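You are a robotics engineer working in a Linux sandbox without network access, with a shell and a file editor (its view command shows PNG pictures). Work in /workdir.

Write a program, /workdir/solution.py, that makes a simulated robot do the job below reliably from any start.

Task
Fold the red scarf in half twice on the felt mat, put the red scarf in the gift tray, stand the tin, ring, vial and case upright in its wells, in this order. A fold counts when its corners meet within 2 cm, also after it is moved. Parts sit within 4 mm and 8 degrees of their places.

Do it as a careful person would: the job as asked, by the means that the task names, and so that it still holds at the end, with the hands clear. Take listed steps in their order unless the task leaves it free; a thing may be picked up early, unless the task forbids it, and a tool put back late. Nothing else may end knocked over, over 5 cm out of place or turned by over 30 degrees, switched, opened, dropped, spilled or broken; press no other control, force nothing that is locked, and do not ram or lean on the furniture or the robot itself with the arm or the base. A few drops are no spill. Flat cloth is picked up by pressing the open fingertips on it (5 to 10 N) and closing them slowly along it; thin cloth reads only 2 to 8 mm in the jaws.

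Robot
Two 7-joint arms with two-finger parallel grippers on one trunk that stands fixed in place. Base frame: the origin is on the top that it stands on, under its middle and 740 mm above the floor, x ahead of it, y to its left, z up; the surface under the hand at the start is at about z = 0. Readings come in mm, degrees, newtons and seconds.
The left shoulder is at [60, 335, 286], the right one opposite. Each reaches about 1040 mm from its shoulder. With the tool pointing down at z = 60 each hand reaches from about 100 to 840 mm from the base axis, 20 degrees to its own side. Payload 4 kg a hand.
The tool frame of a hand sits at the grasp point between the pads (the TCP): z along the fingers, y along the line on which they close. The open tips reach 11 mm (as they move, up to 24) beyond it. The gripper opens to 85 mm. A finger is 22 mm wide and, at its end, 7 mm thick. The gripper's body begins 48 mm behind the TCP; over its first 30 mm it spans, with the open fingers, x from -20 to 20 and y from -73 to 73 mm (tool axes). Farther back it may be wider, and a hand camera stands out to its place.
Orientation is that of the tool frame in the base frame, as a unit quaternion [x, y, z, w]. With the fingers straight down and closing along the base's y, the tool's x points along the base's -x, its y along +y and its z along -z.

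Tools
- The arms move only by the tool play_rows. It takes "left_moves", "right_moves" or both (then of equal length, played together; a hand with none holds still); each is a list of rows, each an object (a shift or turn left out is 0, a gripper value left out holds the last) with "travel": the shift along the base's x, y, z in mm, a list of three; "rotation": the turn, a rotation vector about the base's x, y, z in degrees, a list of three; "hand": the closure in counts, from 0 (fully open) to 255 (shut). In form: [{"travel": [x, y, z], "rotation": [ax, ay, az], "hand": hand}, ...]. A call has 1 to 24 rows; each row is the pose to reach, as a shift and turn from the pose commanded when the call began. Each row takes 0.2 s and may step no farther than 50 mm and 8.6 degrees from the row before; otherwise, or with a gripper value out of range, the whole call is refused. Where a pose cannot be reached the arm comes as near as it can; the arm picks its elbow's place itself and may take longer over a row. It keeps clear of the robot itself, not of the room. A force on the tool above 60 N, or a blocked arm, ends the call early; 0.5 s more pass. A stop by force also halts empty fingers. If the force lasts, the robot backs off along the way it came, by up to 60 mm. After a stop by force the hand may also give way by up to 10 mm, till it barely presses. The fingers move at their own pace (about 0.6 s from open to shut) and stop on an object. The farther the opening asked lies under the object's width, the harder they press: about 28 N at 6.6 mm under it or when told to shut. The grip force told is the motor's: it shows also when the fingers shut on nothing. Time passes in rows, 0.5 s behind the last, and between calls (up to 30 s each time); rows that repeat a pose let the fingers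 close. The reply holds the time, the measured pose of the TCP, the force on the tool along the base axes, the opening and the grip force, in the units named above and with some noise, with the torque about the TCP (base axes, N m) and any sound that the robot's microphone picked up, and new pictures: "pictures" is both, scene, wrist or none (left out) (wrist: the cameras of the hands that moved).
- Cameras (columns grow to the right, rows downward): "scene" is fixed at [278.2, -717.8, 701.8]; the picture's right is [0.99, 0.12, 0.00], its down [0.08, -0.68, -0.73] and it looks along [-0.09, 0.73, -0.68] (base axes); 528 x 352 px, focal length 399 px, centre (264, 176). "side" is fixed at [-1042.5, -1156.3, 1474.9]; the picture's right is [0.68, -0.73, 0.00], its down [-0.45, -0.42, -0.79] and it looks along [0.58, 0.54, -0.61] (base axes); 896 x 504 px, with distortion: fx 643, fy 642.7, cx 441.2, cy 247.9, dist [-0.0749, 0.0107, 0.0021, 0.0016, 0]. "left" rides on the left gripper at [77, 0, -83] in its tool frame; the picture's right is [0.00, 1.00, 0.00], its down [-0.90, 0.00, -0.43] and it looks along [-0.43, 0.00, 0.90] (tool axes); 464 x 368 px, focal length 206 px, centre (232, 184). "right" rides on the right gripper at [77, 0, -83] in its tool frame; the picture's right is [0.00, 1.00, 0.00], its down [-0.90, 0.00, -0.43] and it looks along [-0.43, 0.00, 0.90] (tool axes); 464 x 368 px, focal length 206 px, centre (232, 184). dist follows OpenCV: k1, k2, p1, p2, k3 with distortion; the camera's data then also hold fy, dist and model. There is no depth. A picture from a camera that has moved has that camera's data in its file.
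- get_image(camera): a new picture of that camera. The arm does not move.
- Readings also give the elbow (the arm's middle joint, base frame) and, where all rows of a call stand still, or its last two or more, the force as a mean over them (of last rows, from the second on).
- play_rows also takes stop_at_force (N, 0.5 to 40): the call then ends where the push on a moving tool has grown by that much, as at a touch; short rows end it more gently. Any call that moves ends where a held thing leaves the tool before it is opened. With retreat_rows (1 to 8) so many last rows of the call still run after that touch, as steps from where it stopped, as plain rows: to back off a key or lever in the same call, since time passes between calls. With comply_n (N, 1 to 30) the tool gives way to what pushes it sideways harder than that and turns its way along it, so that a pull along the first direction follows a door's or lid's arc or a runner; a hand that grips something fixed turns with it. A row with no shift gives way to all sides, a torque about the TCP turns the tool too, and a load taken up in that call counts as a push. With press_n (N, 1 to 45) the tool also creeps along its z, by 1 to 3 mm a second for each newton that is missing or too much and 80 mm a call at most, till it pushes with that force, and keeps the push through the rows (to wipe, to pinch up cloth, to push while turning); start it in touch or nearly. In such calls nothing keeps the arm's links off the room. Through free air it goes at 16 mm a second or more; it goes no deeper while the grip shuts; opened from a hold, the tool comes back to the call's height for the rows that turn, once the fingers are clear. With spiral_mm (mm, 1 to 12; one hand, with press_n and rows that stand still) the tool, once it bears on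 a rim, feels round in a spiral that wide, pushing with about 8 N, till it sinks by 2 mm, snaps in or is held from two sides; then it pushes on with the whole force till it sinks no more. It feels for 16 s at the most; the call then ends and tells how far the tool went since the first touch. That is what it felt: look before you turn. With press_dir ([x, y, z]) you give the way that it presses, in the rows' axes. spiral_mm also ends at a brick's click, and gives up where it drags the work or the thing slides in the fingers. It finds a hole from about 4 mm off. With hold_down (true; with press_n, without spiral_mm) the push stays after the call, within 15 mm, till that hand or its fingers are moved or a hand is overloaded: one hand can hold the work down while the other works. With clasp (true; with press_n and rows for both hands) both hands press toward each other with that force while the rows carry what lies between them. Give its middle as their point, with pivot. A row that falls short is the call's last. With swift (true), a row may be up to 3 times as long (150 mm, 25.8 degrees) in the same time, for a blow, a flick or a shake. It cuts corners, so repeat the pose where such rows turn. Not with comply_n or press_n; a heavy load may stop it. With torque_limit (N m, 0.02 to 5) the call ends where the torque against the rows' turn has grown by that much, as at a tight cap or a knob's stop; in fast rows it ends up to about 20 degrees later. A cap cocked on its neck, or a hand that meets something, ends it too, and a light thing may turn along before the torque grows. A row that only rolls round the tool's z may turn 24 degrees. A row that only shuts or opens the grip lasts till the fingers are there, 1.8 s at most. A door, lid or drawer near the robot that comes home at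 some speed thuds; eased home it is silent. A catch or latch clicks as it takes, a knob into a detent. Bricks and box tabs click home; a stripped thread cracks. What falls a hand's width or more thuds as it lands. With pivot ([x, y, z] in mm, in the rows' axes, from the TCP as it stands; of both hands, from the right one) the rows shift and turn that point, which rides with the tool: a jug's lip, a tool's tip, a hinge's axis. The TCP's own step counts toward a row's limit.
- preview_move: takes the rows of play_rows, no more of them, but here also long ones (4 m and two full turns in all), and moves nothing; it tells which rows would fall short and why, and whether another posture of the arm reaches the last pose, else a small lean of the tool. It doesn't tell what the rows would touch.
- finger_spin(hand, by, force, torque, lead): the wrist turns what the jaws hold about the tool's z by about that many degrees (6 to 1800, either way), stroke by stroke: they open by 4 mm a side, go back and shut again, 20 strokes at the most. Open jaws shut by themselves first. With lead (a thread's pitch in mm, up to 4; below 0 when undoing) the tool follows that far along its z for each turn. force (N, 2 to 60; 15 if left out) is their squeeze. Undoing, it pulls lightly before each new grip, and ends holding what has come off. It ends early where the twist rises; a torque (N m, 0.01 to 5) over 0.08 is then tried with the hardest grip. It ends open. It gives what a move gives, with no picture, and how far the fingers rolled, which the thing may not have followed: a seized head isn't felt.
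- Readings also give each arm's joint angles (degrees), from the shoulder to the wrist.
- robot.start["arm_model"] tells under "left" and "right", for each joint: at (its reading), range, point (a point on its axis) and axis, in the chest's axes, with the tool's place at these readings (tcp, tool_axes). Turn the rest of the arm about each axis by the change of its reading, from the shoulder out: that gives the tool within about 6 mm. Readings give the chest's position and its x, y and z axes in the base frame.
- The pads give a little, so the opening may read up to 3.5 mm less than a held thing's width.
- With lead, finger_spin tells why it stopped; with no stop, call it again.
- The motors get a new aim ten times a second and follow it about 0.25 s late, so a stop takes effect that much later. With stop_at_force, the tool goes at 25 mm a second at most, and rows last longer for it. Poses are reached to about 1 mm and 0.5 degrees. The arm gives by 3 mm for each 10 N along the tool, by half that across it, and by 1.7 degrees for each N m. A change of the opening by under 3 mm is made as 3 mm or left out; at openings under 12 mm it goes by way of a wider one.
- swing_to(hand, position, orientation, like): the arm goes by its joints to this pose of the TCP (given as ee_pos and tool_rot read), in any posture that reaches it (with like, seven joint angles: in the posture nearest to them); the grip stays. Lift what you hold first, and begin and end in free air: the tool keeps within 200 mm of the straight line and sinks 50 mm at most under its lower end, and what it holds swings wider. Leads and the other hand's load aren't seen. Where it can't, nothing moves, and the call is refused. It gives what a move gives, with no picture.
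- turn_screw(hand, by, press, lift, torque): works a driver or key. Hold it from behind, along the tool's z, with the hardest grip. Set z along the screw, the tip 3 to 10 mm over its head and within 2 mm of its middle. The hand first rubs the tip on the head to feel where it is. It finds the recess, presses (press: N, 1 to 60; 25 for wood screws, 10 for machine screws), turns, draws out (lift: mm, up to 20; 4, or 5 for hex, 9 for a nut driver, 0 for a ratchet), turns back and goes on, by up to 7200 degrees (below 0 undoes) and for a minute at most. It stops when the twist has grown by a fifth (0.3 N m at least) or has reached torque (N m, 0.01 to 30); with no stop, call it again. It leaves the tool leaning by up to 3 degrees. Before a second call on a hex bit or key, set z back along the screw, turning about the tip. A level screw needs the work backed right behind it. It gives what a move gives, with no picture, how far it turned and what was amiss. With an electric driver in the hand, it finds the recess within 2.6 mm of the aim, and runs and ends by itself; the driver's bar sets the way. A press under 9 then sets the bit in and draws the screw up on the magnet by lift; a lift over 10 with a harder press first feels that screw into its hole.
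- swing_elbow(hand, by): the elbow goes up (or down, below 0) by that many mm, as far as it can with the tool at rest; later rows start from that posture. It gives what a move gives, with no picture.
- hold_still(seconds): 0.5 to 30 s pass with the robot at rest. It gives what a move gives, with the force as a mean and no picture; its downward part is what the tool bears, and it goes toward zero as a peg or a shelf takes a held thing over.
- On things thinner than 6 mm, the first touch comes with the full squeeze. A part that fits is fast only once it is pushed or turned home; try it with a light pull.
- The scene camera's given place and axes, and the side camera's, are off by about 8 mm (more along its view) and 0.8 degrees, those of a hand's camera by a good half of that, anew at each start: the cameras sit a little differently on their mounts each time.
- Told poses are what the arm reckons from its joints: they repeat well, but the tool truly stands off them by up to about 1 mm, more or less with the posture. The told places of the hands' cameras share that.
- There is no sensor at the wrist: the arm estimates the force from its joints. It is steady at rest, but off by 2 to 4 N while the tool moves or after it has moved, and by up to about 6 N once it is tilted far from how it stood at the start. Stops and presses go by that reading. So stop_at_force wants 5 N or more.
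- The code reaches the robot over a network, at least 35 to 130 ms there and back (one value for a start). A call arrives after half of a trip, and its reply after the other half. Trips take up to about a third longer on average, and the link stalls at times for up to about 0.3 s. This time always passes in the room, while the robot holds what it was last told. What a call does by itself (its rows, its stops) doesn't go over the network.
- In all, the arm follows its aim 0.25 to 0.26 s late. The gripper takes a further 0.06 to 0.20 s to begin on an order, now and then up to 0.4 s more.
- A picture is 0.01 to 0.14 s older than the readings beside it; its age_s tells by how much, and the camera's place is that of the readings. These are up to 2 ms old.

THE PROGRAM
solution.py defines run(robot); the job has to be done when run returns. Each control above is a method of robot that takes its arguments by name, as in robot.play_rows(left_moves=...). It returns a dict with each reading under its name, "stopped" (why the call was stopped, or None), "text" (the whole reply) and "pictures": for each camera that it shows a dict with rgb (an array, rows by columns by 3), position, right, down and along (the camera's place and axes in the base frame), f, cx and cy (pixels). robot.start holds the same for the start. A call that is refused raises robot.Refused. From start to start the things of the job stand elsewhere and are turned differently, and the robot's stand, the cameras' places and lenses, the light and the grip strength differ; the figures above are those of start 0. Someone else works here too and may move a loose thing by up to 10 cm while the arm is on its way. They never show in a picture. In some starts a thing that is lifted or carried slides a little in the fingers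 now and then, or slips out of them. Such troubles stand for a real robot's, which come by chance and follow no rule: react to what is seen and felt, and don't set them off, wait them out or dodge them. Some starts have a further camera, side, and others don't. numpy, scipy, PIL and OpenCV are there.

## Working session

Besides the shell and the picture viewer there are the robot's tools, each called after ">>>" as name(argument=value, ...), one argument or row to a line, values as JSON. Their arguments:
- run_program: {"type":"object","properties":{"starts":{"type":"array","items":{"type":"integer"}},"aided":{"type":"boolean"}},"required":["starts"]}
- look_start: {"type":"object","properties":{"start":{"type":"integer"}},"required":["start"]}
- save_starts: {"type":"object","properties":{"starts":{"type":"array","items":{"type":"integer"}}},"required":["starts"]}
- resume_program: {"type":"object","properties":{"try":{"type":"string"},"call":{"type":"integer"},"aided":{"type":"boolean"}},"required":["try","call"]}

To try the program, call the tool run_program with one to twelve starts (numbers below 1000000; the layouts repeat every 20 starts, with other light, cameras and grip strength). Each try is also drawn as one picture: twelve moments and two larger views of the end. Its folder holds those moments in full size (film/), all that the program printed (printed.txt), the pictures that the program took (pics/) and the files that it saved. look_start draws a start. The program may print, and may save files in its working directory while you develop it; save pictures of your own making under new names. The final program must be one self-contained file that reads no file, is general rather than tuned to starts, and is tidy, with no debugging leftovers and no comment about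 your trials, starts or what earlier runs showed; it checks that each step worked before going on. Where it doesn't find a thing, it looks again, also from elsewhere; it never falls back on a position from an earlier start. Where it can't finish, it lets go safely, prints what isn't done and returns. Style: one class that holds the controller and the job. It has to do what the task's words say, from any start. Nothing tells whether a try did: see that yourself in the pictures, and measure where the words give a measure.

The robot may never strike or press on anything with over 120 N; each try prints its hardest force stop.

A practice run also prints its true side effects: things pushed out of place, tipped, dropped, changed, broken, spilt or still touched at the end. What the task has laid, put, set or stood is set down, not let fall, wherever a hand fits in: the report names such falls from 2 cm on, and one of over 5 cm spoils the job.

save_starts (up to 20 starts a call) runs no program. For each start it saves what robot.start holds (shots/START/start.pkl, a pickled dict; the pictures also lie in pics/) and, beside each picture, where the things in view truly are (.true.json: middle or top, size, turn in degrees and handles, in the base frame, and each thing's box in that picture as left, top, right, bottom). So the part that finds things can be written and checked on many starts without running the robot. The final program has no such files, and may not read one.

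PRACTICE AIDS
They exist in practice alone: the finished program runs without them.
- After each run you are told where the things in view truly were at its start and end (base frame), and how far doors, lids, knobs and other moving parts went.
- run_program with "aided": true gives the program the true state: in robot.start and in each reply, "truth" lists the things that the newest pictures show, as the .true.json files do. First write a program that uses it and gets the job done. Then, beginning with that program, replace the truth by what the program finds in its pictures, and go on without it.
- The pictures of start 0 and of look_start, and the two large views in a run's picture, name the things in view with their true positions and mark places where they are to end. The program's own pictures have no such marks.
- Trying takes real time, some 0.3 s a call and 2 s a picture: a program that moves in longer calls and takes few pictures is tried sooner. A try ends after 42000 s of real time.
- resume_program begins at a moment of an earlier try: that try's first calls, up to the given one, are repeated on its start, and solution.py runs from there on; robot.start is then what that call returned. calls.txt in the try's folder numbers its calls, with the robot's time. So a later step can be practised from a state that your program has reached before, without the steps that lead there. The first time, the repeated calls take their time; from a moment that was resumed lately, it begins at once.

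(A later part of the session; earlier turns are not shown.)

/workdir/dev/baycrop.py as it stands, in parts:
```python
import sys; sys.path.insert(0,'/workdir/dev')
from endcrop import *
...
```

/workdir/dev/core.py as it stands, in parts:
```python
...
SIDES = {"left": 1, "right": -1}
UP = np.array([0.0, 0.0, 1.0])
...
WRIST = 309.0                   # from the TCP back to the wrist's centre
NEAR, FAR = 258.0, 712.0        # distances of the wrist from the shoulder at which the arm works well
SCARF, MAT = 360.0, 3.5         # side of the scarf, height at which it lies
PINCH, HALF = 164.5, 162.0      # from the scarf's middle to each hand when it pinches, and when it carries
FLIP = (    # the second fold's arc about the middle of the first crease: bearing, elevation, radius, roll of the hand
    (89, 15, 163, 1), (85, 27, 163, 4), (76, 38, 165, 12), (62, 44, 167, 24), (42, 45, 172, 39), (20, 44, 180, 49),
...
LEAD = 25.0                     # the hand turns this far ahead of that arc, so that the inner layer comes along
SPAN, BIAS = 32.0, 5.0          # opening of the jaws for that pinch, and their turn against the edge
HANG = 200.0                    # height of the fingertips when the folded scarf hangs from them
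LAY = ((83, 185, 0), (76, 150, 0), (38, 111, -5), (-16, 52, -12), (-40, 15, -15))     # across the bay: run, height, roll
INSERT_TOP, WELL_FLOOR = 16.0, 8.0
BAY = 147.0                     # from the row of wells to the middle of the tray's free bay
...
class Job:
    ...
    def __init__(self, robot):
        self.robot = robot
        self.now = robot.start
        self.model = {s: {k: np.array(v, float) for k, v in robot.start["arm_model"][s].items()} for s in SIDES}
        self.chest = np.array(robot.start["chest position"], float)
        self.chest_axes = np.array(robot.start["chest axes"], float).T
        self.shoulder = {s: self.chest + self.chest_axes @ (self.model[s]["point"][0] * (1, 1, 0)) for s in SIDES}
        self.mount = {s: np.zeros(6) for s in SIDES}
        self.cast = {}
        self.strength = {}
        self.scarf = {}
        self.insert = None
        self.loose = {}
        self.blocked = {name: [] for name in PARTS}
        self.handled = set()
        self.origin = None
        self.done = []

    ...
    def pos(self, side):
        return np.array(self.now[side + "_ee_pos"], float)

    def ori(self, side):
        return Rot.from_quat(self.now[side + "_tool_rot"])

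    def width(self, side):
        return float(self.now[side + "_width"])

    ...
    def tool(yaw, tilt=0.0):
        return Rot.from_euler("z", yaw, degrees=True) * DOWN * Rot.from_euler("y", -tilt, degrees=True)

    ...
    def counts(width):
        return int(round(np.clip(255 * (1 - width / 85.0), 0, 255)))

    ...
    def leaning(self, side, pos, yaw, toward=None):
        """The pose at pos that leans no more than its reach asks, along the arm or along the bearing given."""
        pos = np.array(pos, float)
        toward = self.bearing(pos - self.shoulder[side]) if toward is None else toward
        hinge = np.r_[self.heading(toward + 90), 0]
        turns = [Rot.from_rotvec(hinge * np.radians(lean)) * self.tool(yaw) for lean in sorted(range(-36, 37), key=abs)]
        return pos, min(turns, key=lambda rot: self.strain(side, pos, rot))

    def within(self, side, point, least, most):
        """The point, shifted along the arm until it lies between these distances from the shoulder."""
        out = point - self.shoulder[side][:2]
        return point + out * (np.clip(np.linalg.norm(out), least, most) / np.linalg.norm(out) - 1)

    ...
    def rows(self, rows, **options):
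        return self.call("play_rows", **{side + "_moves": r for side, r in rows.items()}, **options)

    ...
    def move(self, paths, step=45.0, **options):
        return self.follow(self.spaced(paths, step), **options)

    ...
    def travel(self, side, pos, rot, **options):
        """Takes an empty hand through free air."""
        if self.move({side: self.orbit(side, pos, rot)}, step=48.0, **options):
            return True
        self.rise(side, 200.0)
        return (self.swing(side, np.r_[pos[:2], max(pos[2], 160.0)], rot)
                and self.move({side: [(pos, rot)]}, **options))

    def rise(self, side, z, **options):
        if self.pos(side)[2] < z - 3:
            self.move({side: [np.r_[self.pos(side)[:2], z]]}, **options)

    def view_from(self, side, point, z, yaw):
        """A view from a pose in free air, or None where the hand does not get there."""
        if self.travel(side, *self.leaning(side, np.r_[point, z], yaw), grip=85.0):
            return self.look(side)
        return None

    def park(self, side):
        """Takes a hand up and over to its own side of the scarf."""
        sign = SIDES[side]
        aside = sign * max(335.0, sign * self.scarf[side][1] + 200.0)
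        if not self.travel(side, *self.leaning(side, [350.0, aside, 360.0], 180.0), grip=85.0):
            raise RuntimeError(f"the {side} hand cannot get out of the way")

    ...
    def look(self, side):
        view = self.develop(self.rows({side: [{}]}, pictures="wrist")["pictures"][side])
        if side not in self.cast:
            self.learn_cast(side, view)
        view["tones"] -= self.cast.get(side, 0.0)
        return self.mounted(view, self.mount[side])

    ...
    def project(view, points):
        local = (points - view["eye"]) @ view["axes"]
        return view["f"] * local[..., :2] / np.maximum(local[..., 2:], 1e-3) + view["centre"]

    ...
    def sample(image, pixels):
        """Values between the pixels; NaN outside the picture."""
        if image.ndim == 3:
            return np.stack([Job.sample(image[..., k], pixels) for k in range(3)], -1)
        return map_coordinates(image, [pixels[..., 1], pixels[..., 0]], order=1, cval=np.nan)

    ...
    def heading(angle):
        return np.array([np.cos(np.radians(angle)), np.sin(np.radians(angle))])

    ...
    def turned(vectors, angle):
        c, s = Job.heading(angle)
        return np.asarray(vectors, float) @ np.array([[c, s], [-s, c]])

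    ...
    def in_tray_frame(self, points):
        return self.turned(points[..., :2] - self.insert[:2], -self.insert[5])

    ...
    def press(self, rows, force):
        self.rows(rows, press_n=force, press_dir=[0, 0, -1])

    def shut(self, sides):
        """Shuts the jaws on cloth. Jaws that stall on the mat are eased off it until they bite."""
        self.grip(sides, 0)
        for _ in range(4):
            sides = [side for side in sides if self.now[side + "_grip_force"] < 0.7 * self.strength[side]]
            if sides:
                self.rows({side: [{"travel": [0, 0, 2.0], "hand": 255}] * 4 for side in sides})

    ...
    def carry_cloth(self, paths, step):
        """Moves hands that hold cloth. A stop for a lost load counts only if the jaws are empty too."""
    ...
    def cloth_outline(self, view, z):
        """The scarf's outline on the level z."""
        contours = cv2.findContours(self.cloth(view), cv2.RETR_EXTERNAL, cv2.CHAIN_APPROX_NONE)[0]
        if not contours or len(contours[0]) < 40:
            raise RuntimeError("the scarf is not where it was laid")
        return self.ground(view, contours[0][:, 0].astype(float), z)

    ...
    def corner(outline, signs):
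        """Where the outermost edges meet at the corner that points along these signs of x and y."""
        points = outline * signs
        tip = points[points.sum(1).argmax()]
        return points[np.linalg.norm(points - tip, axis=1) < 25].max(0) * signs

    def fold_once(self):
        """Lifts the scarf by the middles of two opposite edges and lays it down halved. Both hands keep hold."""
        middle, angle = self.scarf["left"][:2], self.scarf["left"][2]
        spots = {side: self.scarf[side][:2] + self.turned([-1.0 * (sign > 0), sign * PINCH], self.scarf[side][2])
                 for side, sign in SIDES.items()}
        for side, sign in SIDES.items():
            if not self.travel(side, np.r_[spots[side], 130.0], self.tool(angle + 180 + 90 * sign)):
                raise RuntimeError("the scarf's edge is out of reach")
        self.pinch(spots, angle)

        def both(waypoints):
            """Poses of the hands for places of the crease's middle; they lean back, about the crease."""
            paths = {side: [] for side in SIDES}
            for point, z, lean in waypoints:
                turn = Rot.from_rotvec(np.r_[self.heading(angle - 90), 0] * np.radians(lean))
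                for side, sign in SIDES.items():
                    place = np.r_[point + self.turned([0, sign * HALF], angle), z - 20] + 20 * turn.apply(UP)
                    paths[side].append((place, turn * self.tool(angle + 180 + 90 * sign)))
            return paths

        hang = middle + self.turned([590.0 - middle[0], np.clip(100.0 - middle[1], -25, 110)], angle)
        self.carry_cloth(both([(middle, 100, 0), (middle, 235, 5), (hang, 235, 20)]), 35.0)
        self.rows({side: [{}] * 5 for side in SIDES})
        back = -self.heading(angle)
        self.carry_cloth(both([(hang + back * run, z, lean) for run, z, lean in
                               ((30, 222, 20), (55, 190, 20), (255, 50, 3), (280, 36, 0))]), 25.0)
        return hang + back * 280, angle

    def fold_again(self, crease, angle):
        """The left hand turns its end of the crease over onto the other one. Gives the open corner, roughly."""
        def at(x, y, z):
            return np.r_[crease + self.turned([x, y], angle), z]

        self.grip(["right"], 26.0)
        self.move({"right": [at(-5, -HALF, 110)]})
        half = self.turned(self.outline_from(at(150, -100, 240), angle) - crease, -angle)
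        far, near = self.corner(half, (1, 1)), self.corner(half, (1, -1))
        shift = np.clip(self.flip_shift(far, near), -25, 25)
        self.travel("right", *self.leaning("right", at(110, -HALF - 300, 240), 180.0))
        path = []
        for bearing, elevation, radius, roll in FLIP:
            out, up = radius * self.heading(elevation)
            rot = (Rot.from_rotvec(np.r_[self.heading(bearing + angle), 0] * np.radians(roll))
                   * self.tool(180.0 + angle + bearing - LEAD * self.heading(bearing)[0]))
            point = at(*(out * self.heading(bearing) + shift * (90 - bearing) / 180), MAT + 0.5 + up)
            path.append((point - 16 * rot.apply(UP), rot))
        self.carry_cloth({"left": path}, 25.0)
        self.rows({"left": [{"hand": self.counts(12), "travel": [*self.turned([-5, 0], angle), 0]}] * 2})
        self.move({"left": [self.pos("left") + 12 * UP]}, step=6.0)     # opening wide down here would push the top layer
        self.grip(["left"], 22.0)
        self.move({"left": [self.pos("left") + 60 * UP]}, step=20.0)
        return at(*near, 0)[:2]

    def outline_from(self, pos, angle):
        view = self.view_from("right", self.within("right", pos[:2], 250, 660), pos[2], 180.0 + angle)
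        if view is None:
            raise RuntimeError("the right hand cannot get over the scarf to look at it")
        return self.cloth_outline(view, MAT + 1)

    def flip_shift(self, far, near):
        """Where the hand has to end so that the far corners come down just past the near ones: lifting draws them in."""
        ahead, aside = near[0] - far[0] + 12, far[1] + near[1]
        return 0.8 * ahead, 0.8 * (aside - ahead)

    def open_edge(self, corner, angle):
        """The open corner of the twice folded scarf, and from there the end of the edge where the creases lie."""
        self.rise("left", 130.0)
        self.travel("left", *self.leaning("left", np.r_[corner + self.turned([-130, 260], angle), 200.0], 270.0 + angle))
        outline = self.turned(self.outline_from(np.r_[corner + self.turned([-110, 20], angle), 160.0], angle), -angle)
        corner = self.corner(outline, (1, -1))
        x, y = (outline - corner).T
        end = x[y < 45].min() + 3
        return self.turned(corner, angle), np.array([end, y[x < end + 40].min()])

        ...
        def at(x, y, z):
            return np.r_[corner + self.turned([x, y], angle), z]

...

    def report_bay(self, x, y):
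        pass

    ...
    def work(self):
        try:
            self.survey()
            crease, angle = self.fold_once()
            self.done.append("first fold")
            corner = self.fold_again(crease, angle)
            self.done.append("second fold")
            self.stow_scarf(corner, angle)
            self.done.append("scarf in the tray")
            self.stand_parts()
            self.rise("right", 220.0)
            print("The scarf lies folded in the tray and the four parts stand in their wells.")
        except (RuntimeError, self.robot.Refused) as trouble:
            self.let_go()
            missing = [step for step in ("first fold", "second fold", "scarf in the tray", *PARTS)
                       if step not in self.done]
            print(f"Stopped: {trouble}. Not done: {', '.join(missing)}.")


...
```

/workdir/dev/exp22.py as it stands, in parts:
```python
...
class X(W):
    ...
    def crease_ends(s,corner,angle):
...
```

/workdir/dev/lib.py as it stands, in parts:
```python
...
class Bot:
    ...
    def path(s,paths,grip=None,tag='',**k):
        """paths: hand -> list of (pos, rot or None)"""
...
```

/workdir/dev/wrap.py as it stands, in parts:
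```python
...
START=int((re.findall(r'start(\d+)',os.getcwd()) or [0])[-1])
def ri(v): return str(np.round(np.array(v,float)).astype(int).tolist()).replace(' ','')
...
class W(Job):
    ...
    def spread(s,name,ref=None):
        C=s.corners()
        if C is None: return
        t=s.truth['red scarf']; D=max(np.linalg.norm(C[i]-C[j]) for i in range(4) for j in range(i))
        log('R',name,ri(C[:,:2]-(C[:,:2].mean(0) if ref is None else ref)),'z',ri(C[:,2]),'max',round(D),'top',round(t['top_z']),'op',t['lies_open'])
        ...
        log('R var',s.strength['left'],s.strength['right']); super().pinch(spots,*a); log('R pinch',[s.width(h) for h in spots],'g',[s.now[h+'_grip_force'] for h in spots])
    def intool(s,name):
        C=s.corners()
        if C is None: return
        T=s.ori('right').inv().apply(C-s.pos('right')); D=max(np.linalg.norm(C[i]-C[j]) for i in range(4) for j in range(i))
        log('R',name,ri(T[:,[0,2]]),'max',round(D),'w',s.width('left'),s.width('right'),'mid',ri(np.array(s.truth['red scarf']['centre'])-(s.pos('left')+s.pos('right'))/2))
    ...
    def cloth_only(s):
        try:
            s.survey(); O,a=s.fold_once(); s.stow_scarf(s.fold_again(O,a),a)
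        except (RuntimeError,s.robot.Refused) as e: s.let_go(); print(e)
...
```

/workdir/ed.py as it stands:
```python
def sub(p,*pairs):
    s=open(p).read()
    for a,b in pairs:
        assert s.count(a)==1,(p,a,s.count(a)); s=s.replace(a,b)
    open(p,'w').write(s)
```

View /workdir/t1.png

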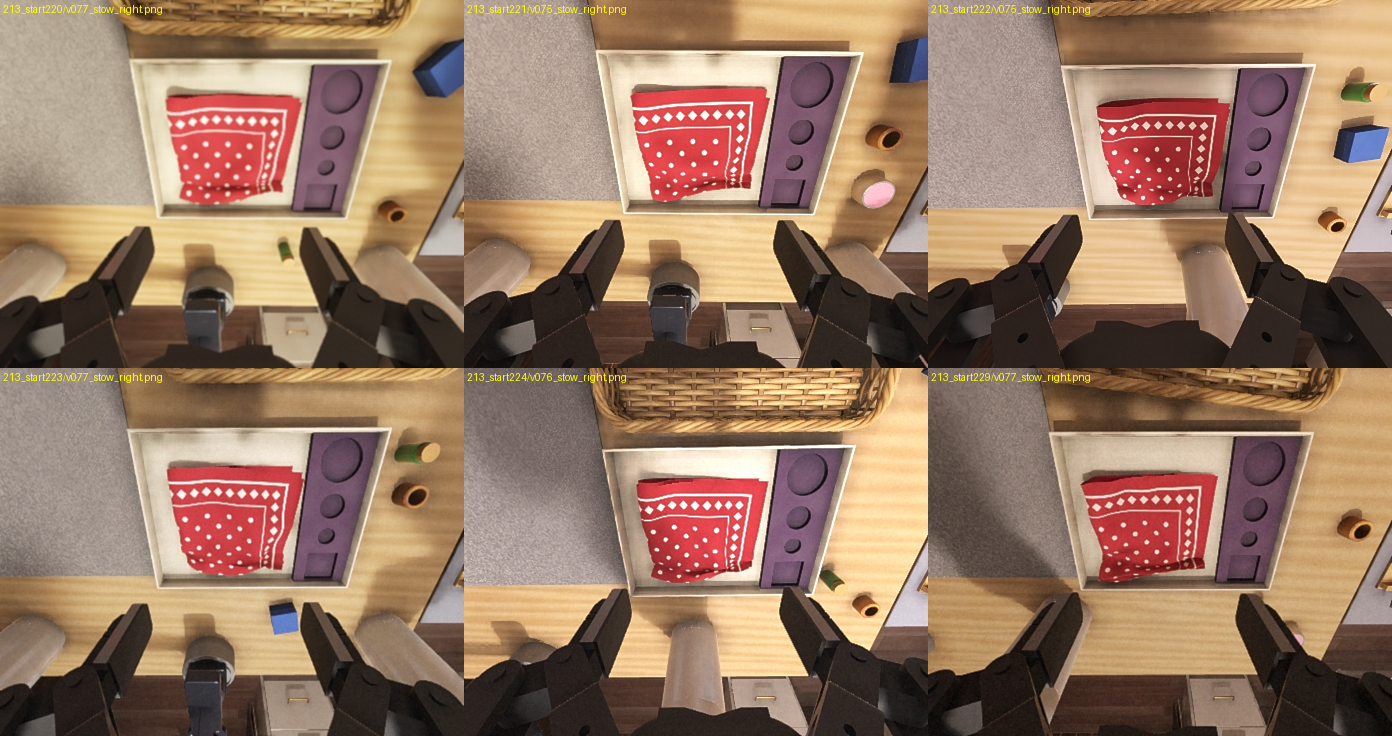

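```bash
cd /workdir
cp dev/p3_cloth.py dev/old_p3_peel.txt; cp dev/p0_head.py dev/old_p0_peel.txt; cp dev/wrap.py dev/old_wrap_peel.txt
python3 - <<'E'
import sys; sys.path.insert(0,'/workdir'); sys.path.insert(0,'/workdir/dev')
from ed import sub
p='/workdir/dev/p3_cloth.py'; s=open(p).read()
s=s[:s.index('    def open_edge(')]+'''    def crease_ends(self, crease, angle):
        """The two ends of the edge where the first crease lies doubled: by the open side, and by the second crease."""
        self.rise("left", 130.0)
        self.travel("left", *self.leaning("left", np.r_[crease + self.turned([30, 150], angle), 200.0], 90.0 + angle))
        self.rise("right", 130.0)
        x, y = self.turned(self.outline_from(np.r_[crease + self.turned([50, -110], angle), 160.0], angle), -angle).T
        if max(np.ptp(x), np.ptp(y)) > 0.62 * SCARF:
            raise RuntimeError("the second fold has not come out")
        edge = y[x < x.min() + 55]
        return {side: self.turned([x[np.abs(y - place) < 20].min() + 3, place], angle)
                for side, place in (("right", edge.min() + 17), ("left", edge.max() - 32))}

    def gather(self, side, end, angle, depth):
        """One fingertip pins the four layers so far in from the edge; the other pushes the edge up against it."""
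        def jaws(width, above=0.0):
            return np.r_[end + self.turned([depth - width / 2, 0], angle), MAT + 2.5 + above + self.tip(width)]

        scrape = Rot.from_rotvec(np.r_[self.heading(angle - 90), 0] * np.radians(2))        # the outer finger is lower
        span = depth + 14
        if not (self.travel(side, jaws(span, 70), scrape * self.tool(90.0 + angle), grip=span)
                and self.move({side: [jaws(span, 20), jaws(span, 1)]}, step=20.0)):
            raise RuntimeError("the hands cannot get at the folded scarf")
        self.press({side: [{}] * 4}, 8.0)
        self.press({side: [{"hand": self.counts(w), "travel": (jaws(w) - jaws(span)).tolist()}
                           for w in np.linspace(span, 7, 8)[1:]]}, 8.0)
        self.shut([side])

    def fingertips(self, side):
        return self.pos(side) + self.tip(0) * self.ori(side).apply(UP)

    def take_edge(self, crease, angle):
        """Both hands take the folded scarf by its creased edge and raise it. Gives the edge's middle and bearing."""
        for depth in (48.0, 56.0, 64.0):
            ends = self.crease_ends(crease, angle)
            self.gather("right", ends["right"], angle, depth)
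            tip, aside = self.fingertips("right") + 6 * UP, [self.tool(90.0 + angle, tilt) for tilt in (7, 14, 21, 28)]
            self.move({"right": [(tip - self.tip(0) * rot.apply(UP), rot) for rot in aside]})
            self.gather("left", ends["left"], angle, depth)
            left, right = (self.fingertips(side)[:2] for side in SIDES)
            middle, bearing = (left + right) / 2, self.bearing(left - right) % 360
            self.apart = np.linalg.norm(left - right) + 2
            raised = middle + 10 * self.heading(angle)
            if self.move(self.abreast([(raised, 60, bearing, 0)]), step=20.0):
                bare = [np.r_[ends["right"] + self.turned([x, y], angle), MAT] for x in range(4, 25, 2) for y in (-4, 0, 4)]
                if min(map(self.width, SIDES)) > 0.8 and self.red_share(self.look("right"), np.array(bare)) < 0.3:
                    return raised, bearing
            self.move(self.abreast([(middle, 12, bearing, 0)]), step=20.0)
            self.release(angle)
        raise RuntimeError("the fingers do not get all layers of the scarf")

    def red_share(self, view, points):
        tones = self.sample(view["tones"], self.project(view, points))
        return np.mean((tones[:, 1] > 0.65) & (tones[:, 2] > -0.25))

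    def abreast(self, stations):
        """Paths of the hands that hold an edge, for stations of its middle, height, bearing and roll.

        The hands lean apart, and farther where their reach asks.
        """
        paths = {side: [] for side in SIDES}
        for middle, z, bearing, roll in stations:
            along, across = np.r_[self.heading(bearing), 0], np.r_[self.heading(bearing - 90), 0]
            for side, least, most in (("left", 14, 41), ("right", 10, 33)):
                out = SIDES[side] * along
                tip = np.r_[middle, z] + out * self.apart / 2
                tilts, rolls = np.radians(np.mgrid[least:most, -40:41].reshape(2, -1, 1))
                backs = np.sin(tilts) * out + np.cos(tilts) * (np.sin(rolls) * across + np.cos(rolls) * UP)
                wrists = tip + (WRIST + self.tip(0)) * backs
                reach = np.linalg.norm(wrists - self.shoulder[side], axis=1)
                room = np.min([np.linalg.norm((wrists - post)[:, :2], axis=1)
                               for post in (self.chest, *self.shoulder.values())], 0)
                cramp = np.max([NEAR - reach, reach - FAR, 200 - room, 0 * reach], 0)
                best = np.argmin(cramp + ((rolls - np.radians(roll)) ** 2 + tilts ** 2)[:, 0] * 30)
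                rot = (Rot.from_rotvec(along * rolls[best]) * Rot.from_rotvec(-SIDES[side] * across * tilts[best])
                       * self.tool(bearing))
                paths[side].append((tip - self.tip(0) * rot.apply(UP), rot))
        return paths

    def release(self, angle):
        """Lets go of the edge. The fingers that lie on the scarf stay where they are, and the outer ones open."""
        back = np.r_[-self.heading(angle), 0]
        self.rows({side: [{"hand": self.counts(w), "travel": (back * w / 2).tolist()} for w in (12, 22, 32)]
                   for side in SIDES})
        self.move({side: [self.pos(side) + 25 * UP, self.pos(side) + 70 * UP - 5 * back] for side in SIDES}, step=12.0)

    def stow_scarf(self, crease, angle):
        """Carries the scarf over, hanging by its creased edge, and draws it into the bay with the hems trailing."""
        middle, bearing = self.take_edge(crease, angle)
        start = middle + 20 * self.heading(angle)
        self.carry_cloth(self.abreast([(start, 120, bearing, 0), (start, LAY[0][1], bearing, 0)]), 25.0)
        ahead, square = self.heading(self.insert[5]), 90.0 + self.insert[5]
        bay = self.insert[:2] + self.turned([0, BAY + 4], self.insert[5])
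        way = bay + LAY[0][0] * ahead - start
        self.carry_cloth(self.abreast([(start + way * f, LAY[0][1], bearing + (square - bearing) * f, 0)
                                       for f in np.linspace(0, 1, 9)[1:]]), 30.0)
        self.rows({side: [{}] * 4 for side in SIDES})
        self.carry_cloth(self.abreast([(bay + run * ahead, z, square, roll) for run, z, roll in LAY[1:]]), 18.0)
        self.release(self.insert[5])
        self.rise("left", 150.0)
        self.park("left")
        view = self.view_from("right", self.within("right", bay, 260, 640), 220.0, 180.0)
        if view is None:
            raise RuntimeError("the right hand cannot get over the tray to look at the scarf")
        x, y = self.in_tray_frame(self.cloth_outline(view, 10.0)).T
        self.report_bay(x, y)
        if np.abs(x).max() > 118 or np.abs(y - BAY).max() > 118:
            raise RuntimeError("the scarf does not lie inside the tray's bay")

    def report_bay(self, x, y):
        pass
'''
open(p,'w').write(s)
sub(p,('self.turned([-1.0 * (sign > 0), sign * PINCH], self.scarf[side][2])','self.turned([SKEW[side], sign * PINCH], self.scarf[side][2])'),
 ('onto the other one. Gives the open corner, roughly."""','onto the other one."""'),
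 ('        return at(*near, 0)[:2]\n',''),
 ('''        far, near = self.corner(half''','''        if np.ptp(half[:, 0]) > 0.65 * SCARF:
            raise RuntimeError("the first fold has not come out")
        far, near = self.corner(half'''),
 ('''"""Where the hand has to end so that the far corners come down just past the near ones: lifting draws them in."""''','''"""How far the arc's end is shifted so that the far corners come down on the near ones."""'''),
 ('return 0.8 * ahead, 0.8 * (aside - ahead)','return 0.8 * ahead, 0.8 * (aside - ahead) + 11'))
sub('/workdir/dev/p0_head.py',
 ('''HANG = 200.0                    # height of the fingertips when the folded scarf hangs from them
LAY = ((83, 185, 0), (76, 150, 0), (38, 111, -5), (-16, 52, -12), (-40, 15, -15))     # across the bay: run, height, roll
''','''LAY = (     # the fingertips' way over the tray's far wall into the bay: run from its middle, height, roll of the hands
    (140, 185, 0), (130, 152, 0), (100, 140, 0), (65, 120, -5), (25, 90, -10), (-12, 50, -12), (-49, 13, -10))
'''),
 ('SPAN, BIAS = 32.0, 5.0          # opening of the jaws for that pinch, and their turn against the edge\n',''),
 ('FLIP = (  ','''SKEW = {"left": -1.0, "right": -6.0}    # shift of each pinch along its edge; it makes up for the layers' creep
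SPAN, BIAS = 32.0, 5.0          # opening of the jaws for that pinch, and their turn against the edge
FLIP = (  '''),
 ('        self.insert = None\n','        self.apart = None\n        self.insert = None\n'))
sub('/workdir/dev/p4_parts.py',('corner = self.fold_again(crease, angle)','self.fold_again(crease, angle)'),('self.stow_scarf(corner, angle)','self.stow_scarf(crease, angle)'))
w='/workdir/dev/wrap.py'; s=open(w).read()
a=s.index('    def intool('); b=s.index('    def report_bay')
s=s[:a]+'''    def crease_ends(s,*a):
        r=super().crease_ends(*a); s.spread('flip '+ri(r['left']-r['right'])); return r
    def red_share(s,*a):
        r=super().red_share(*a); s.spread(f'lifted {r:.2f} w{s.width("left")},{s.width("right")}'); return r
'''+s[b:]
s=s.replace("s.stow_scarf(s.fold_again(O,a),a)","s.fold_again(O,a); s.stow_scarf(O,a)")
open(w,'w').write(s)
E
python3 dev/build.py; cat > solution.py <<'E'
import sys; sys.path.insert(0,'/workdir/dev')
from wrap import *
SKEW['right']=(-5.,-8.)[START%2]
def run(robot): W(robot).cloth_only()
E
python3 -c "import solution"; python3 -m pyflakes dev/core.py 2>/dev/null; grep -n "HANG" dev/core.py
```

```text
(no output)
```

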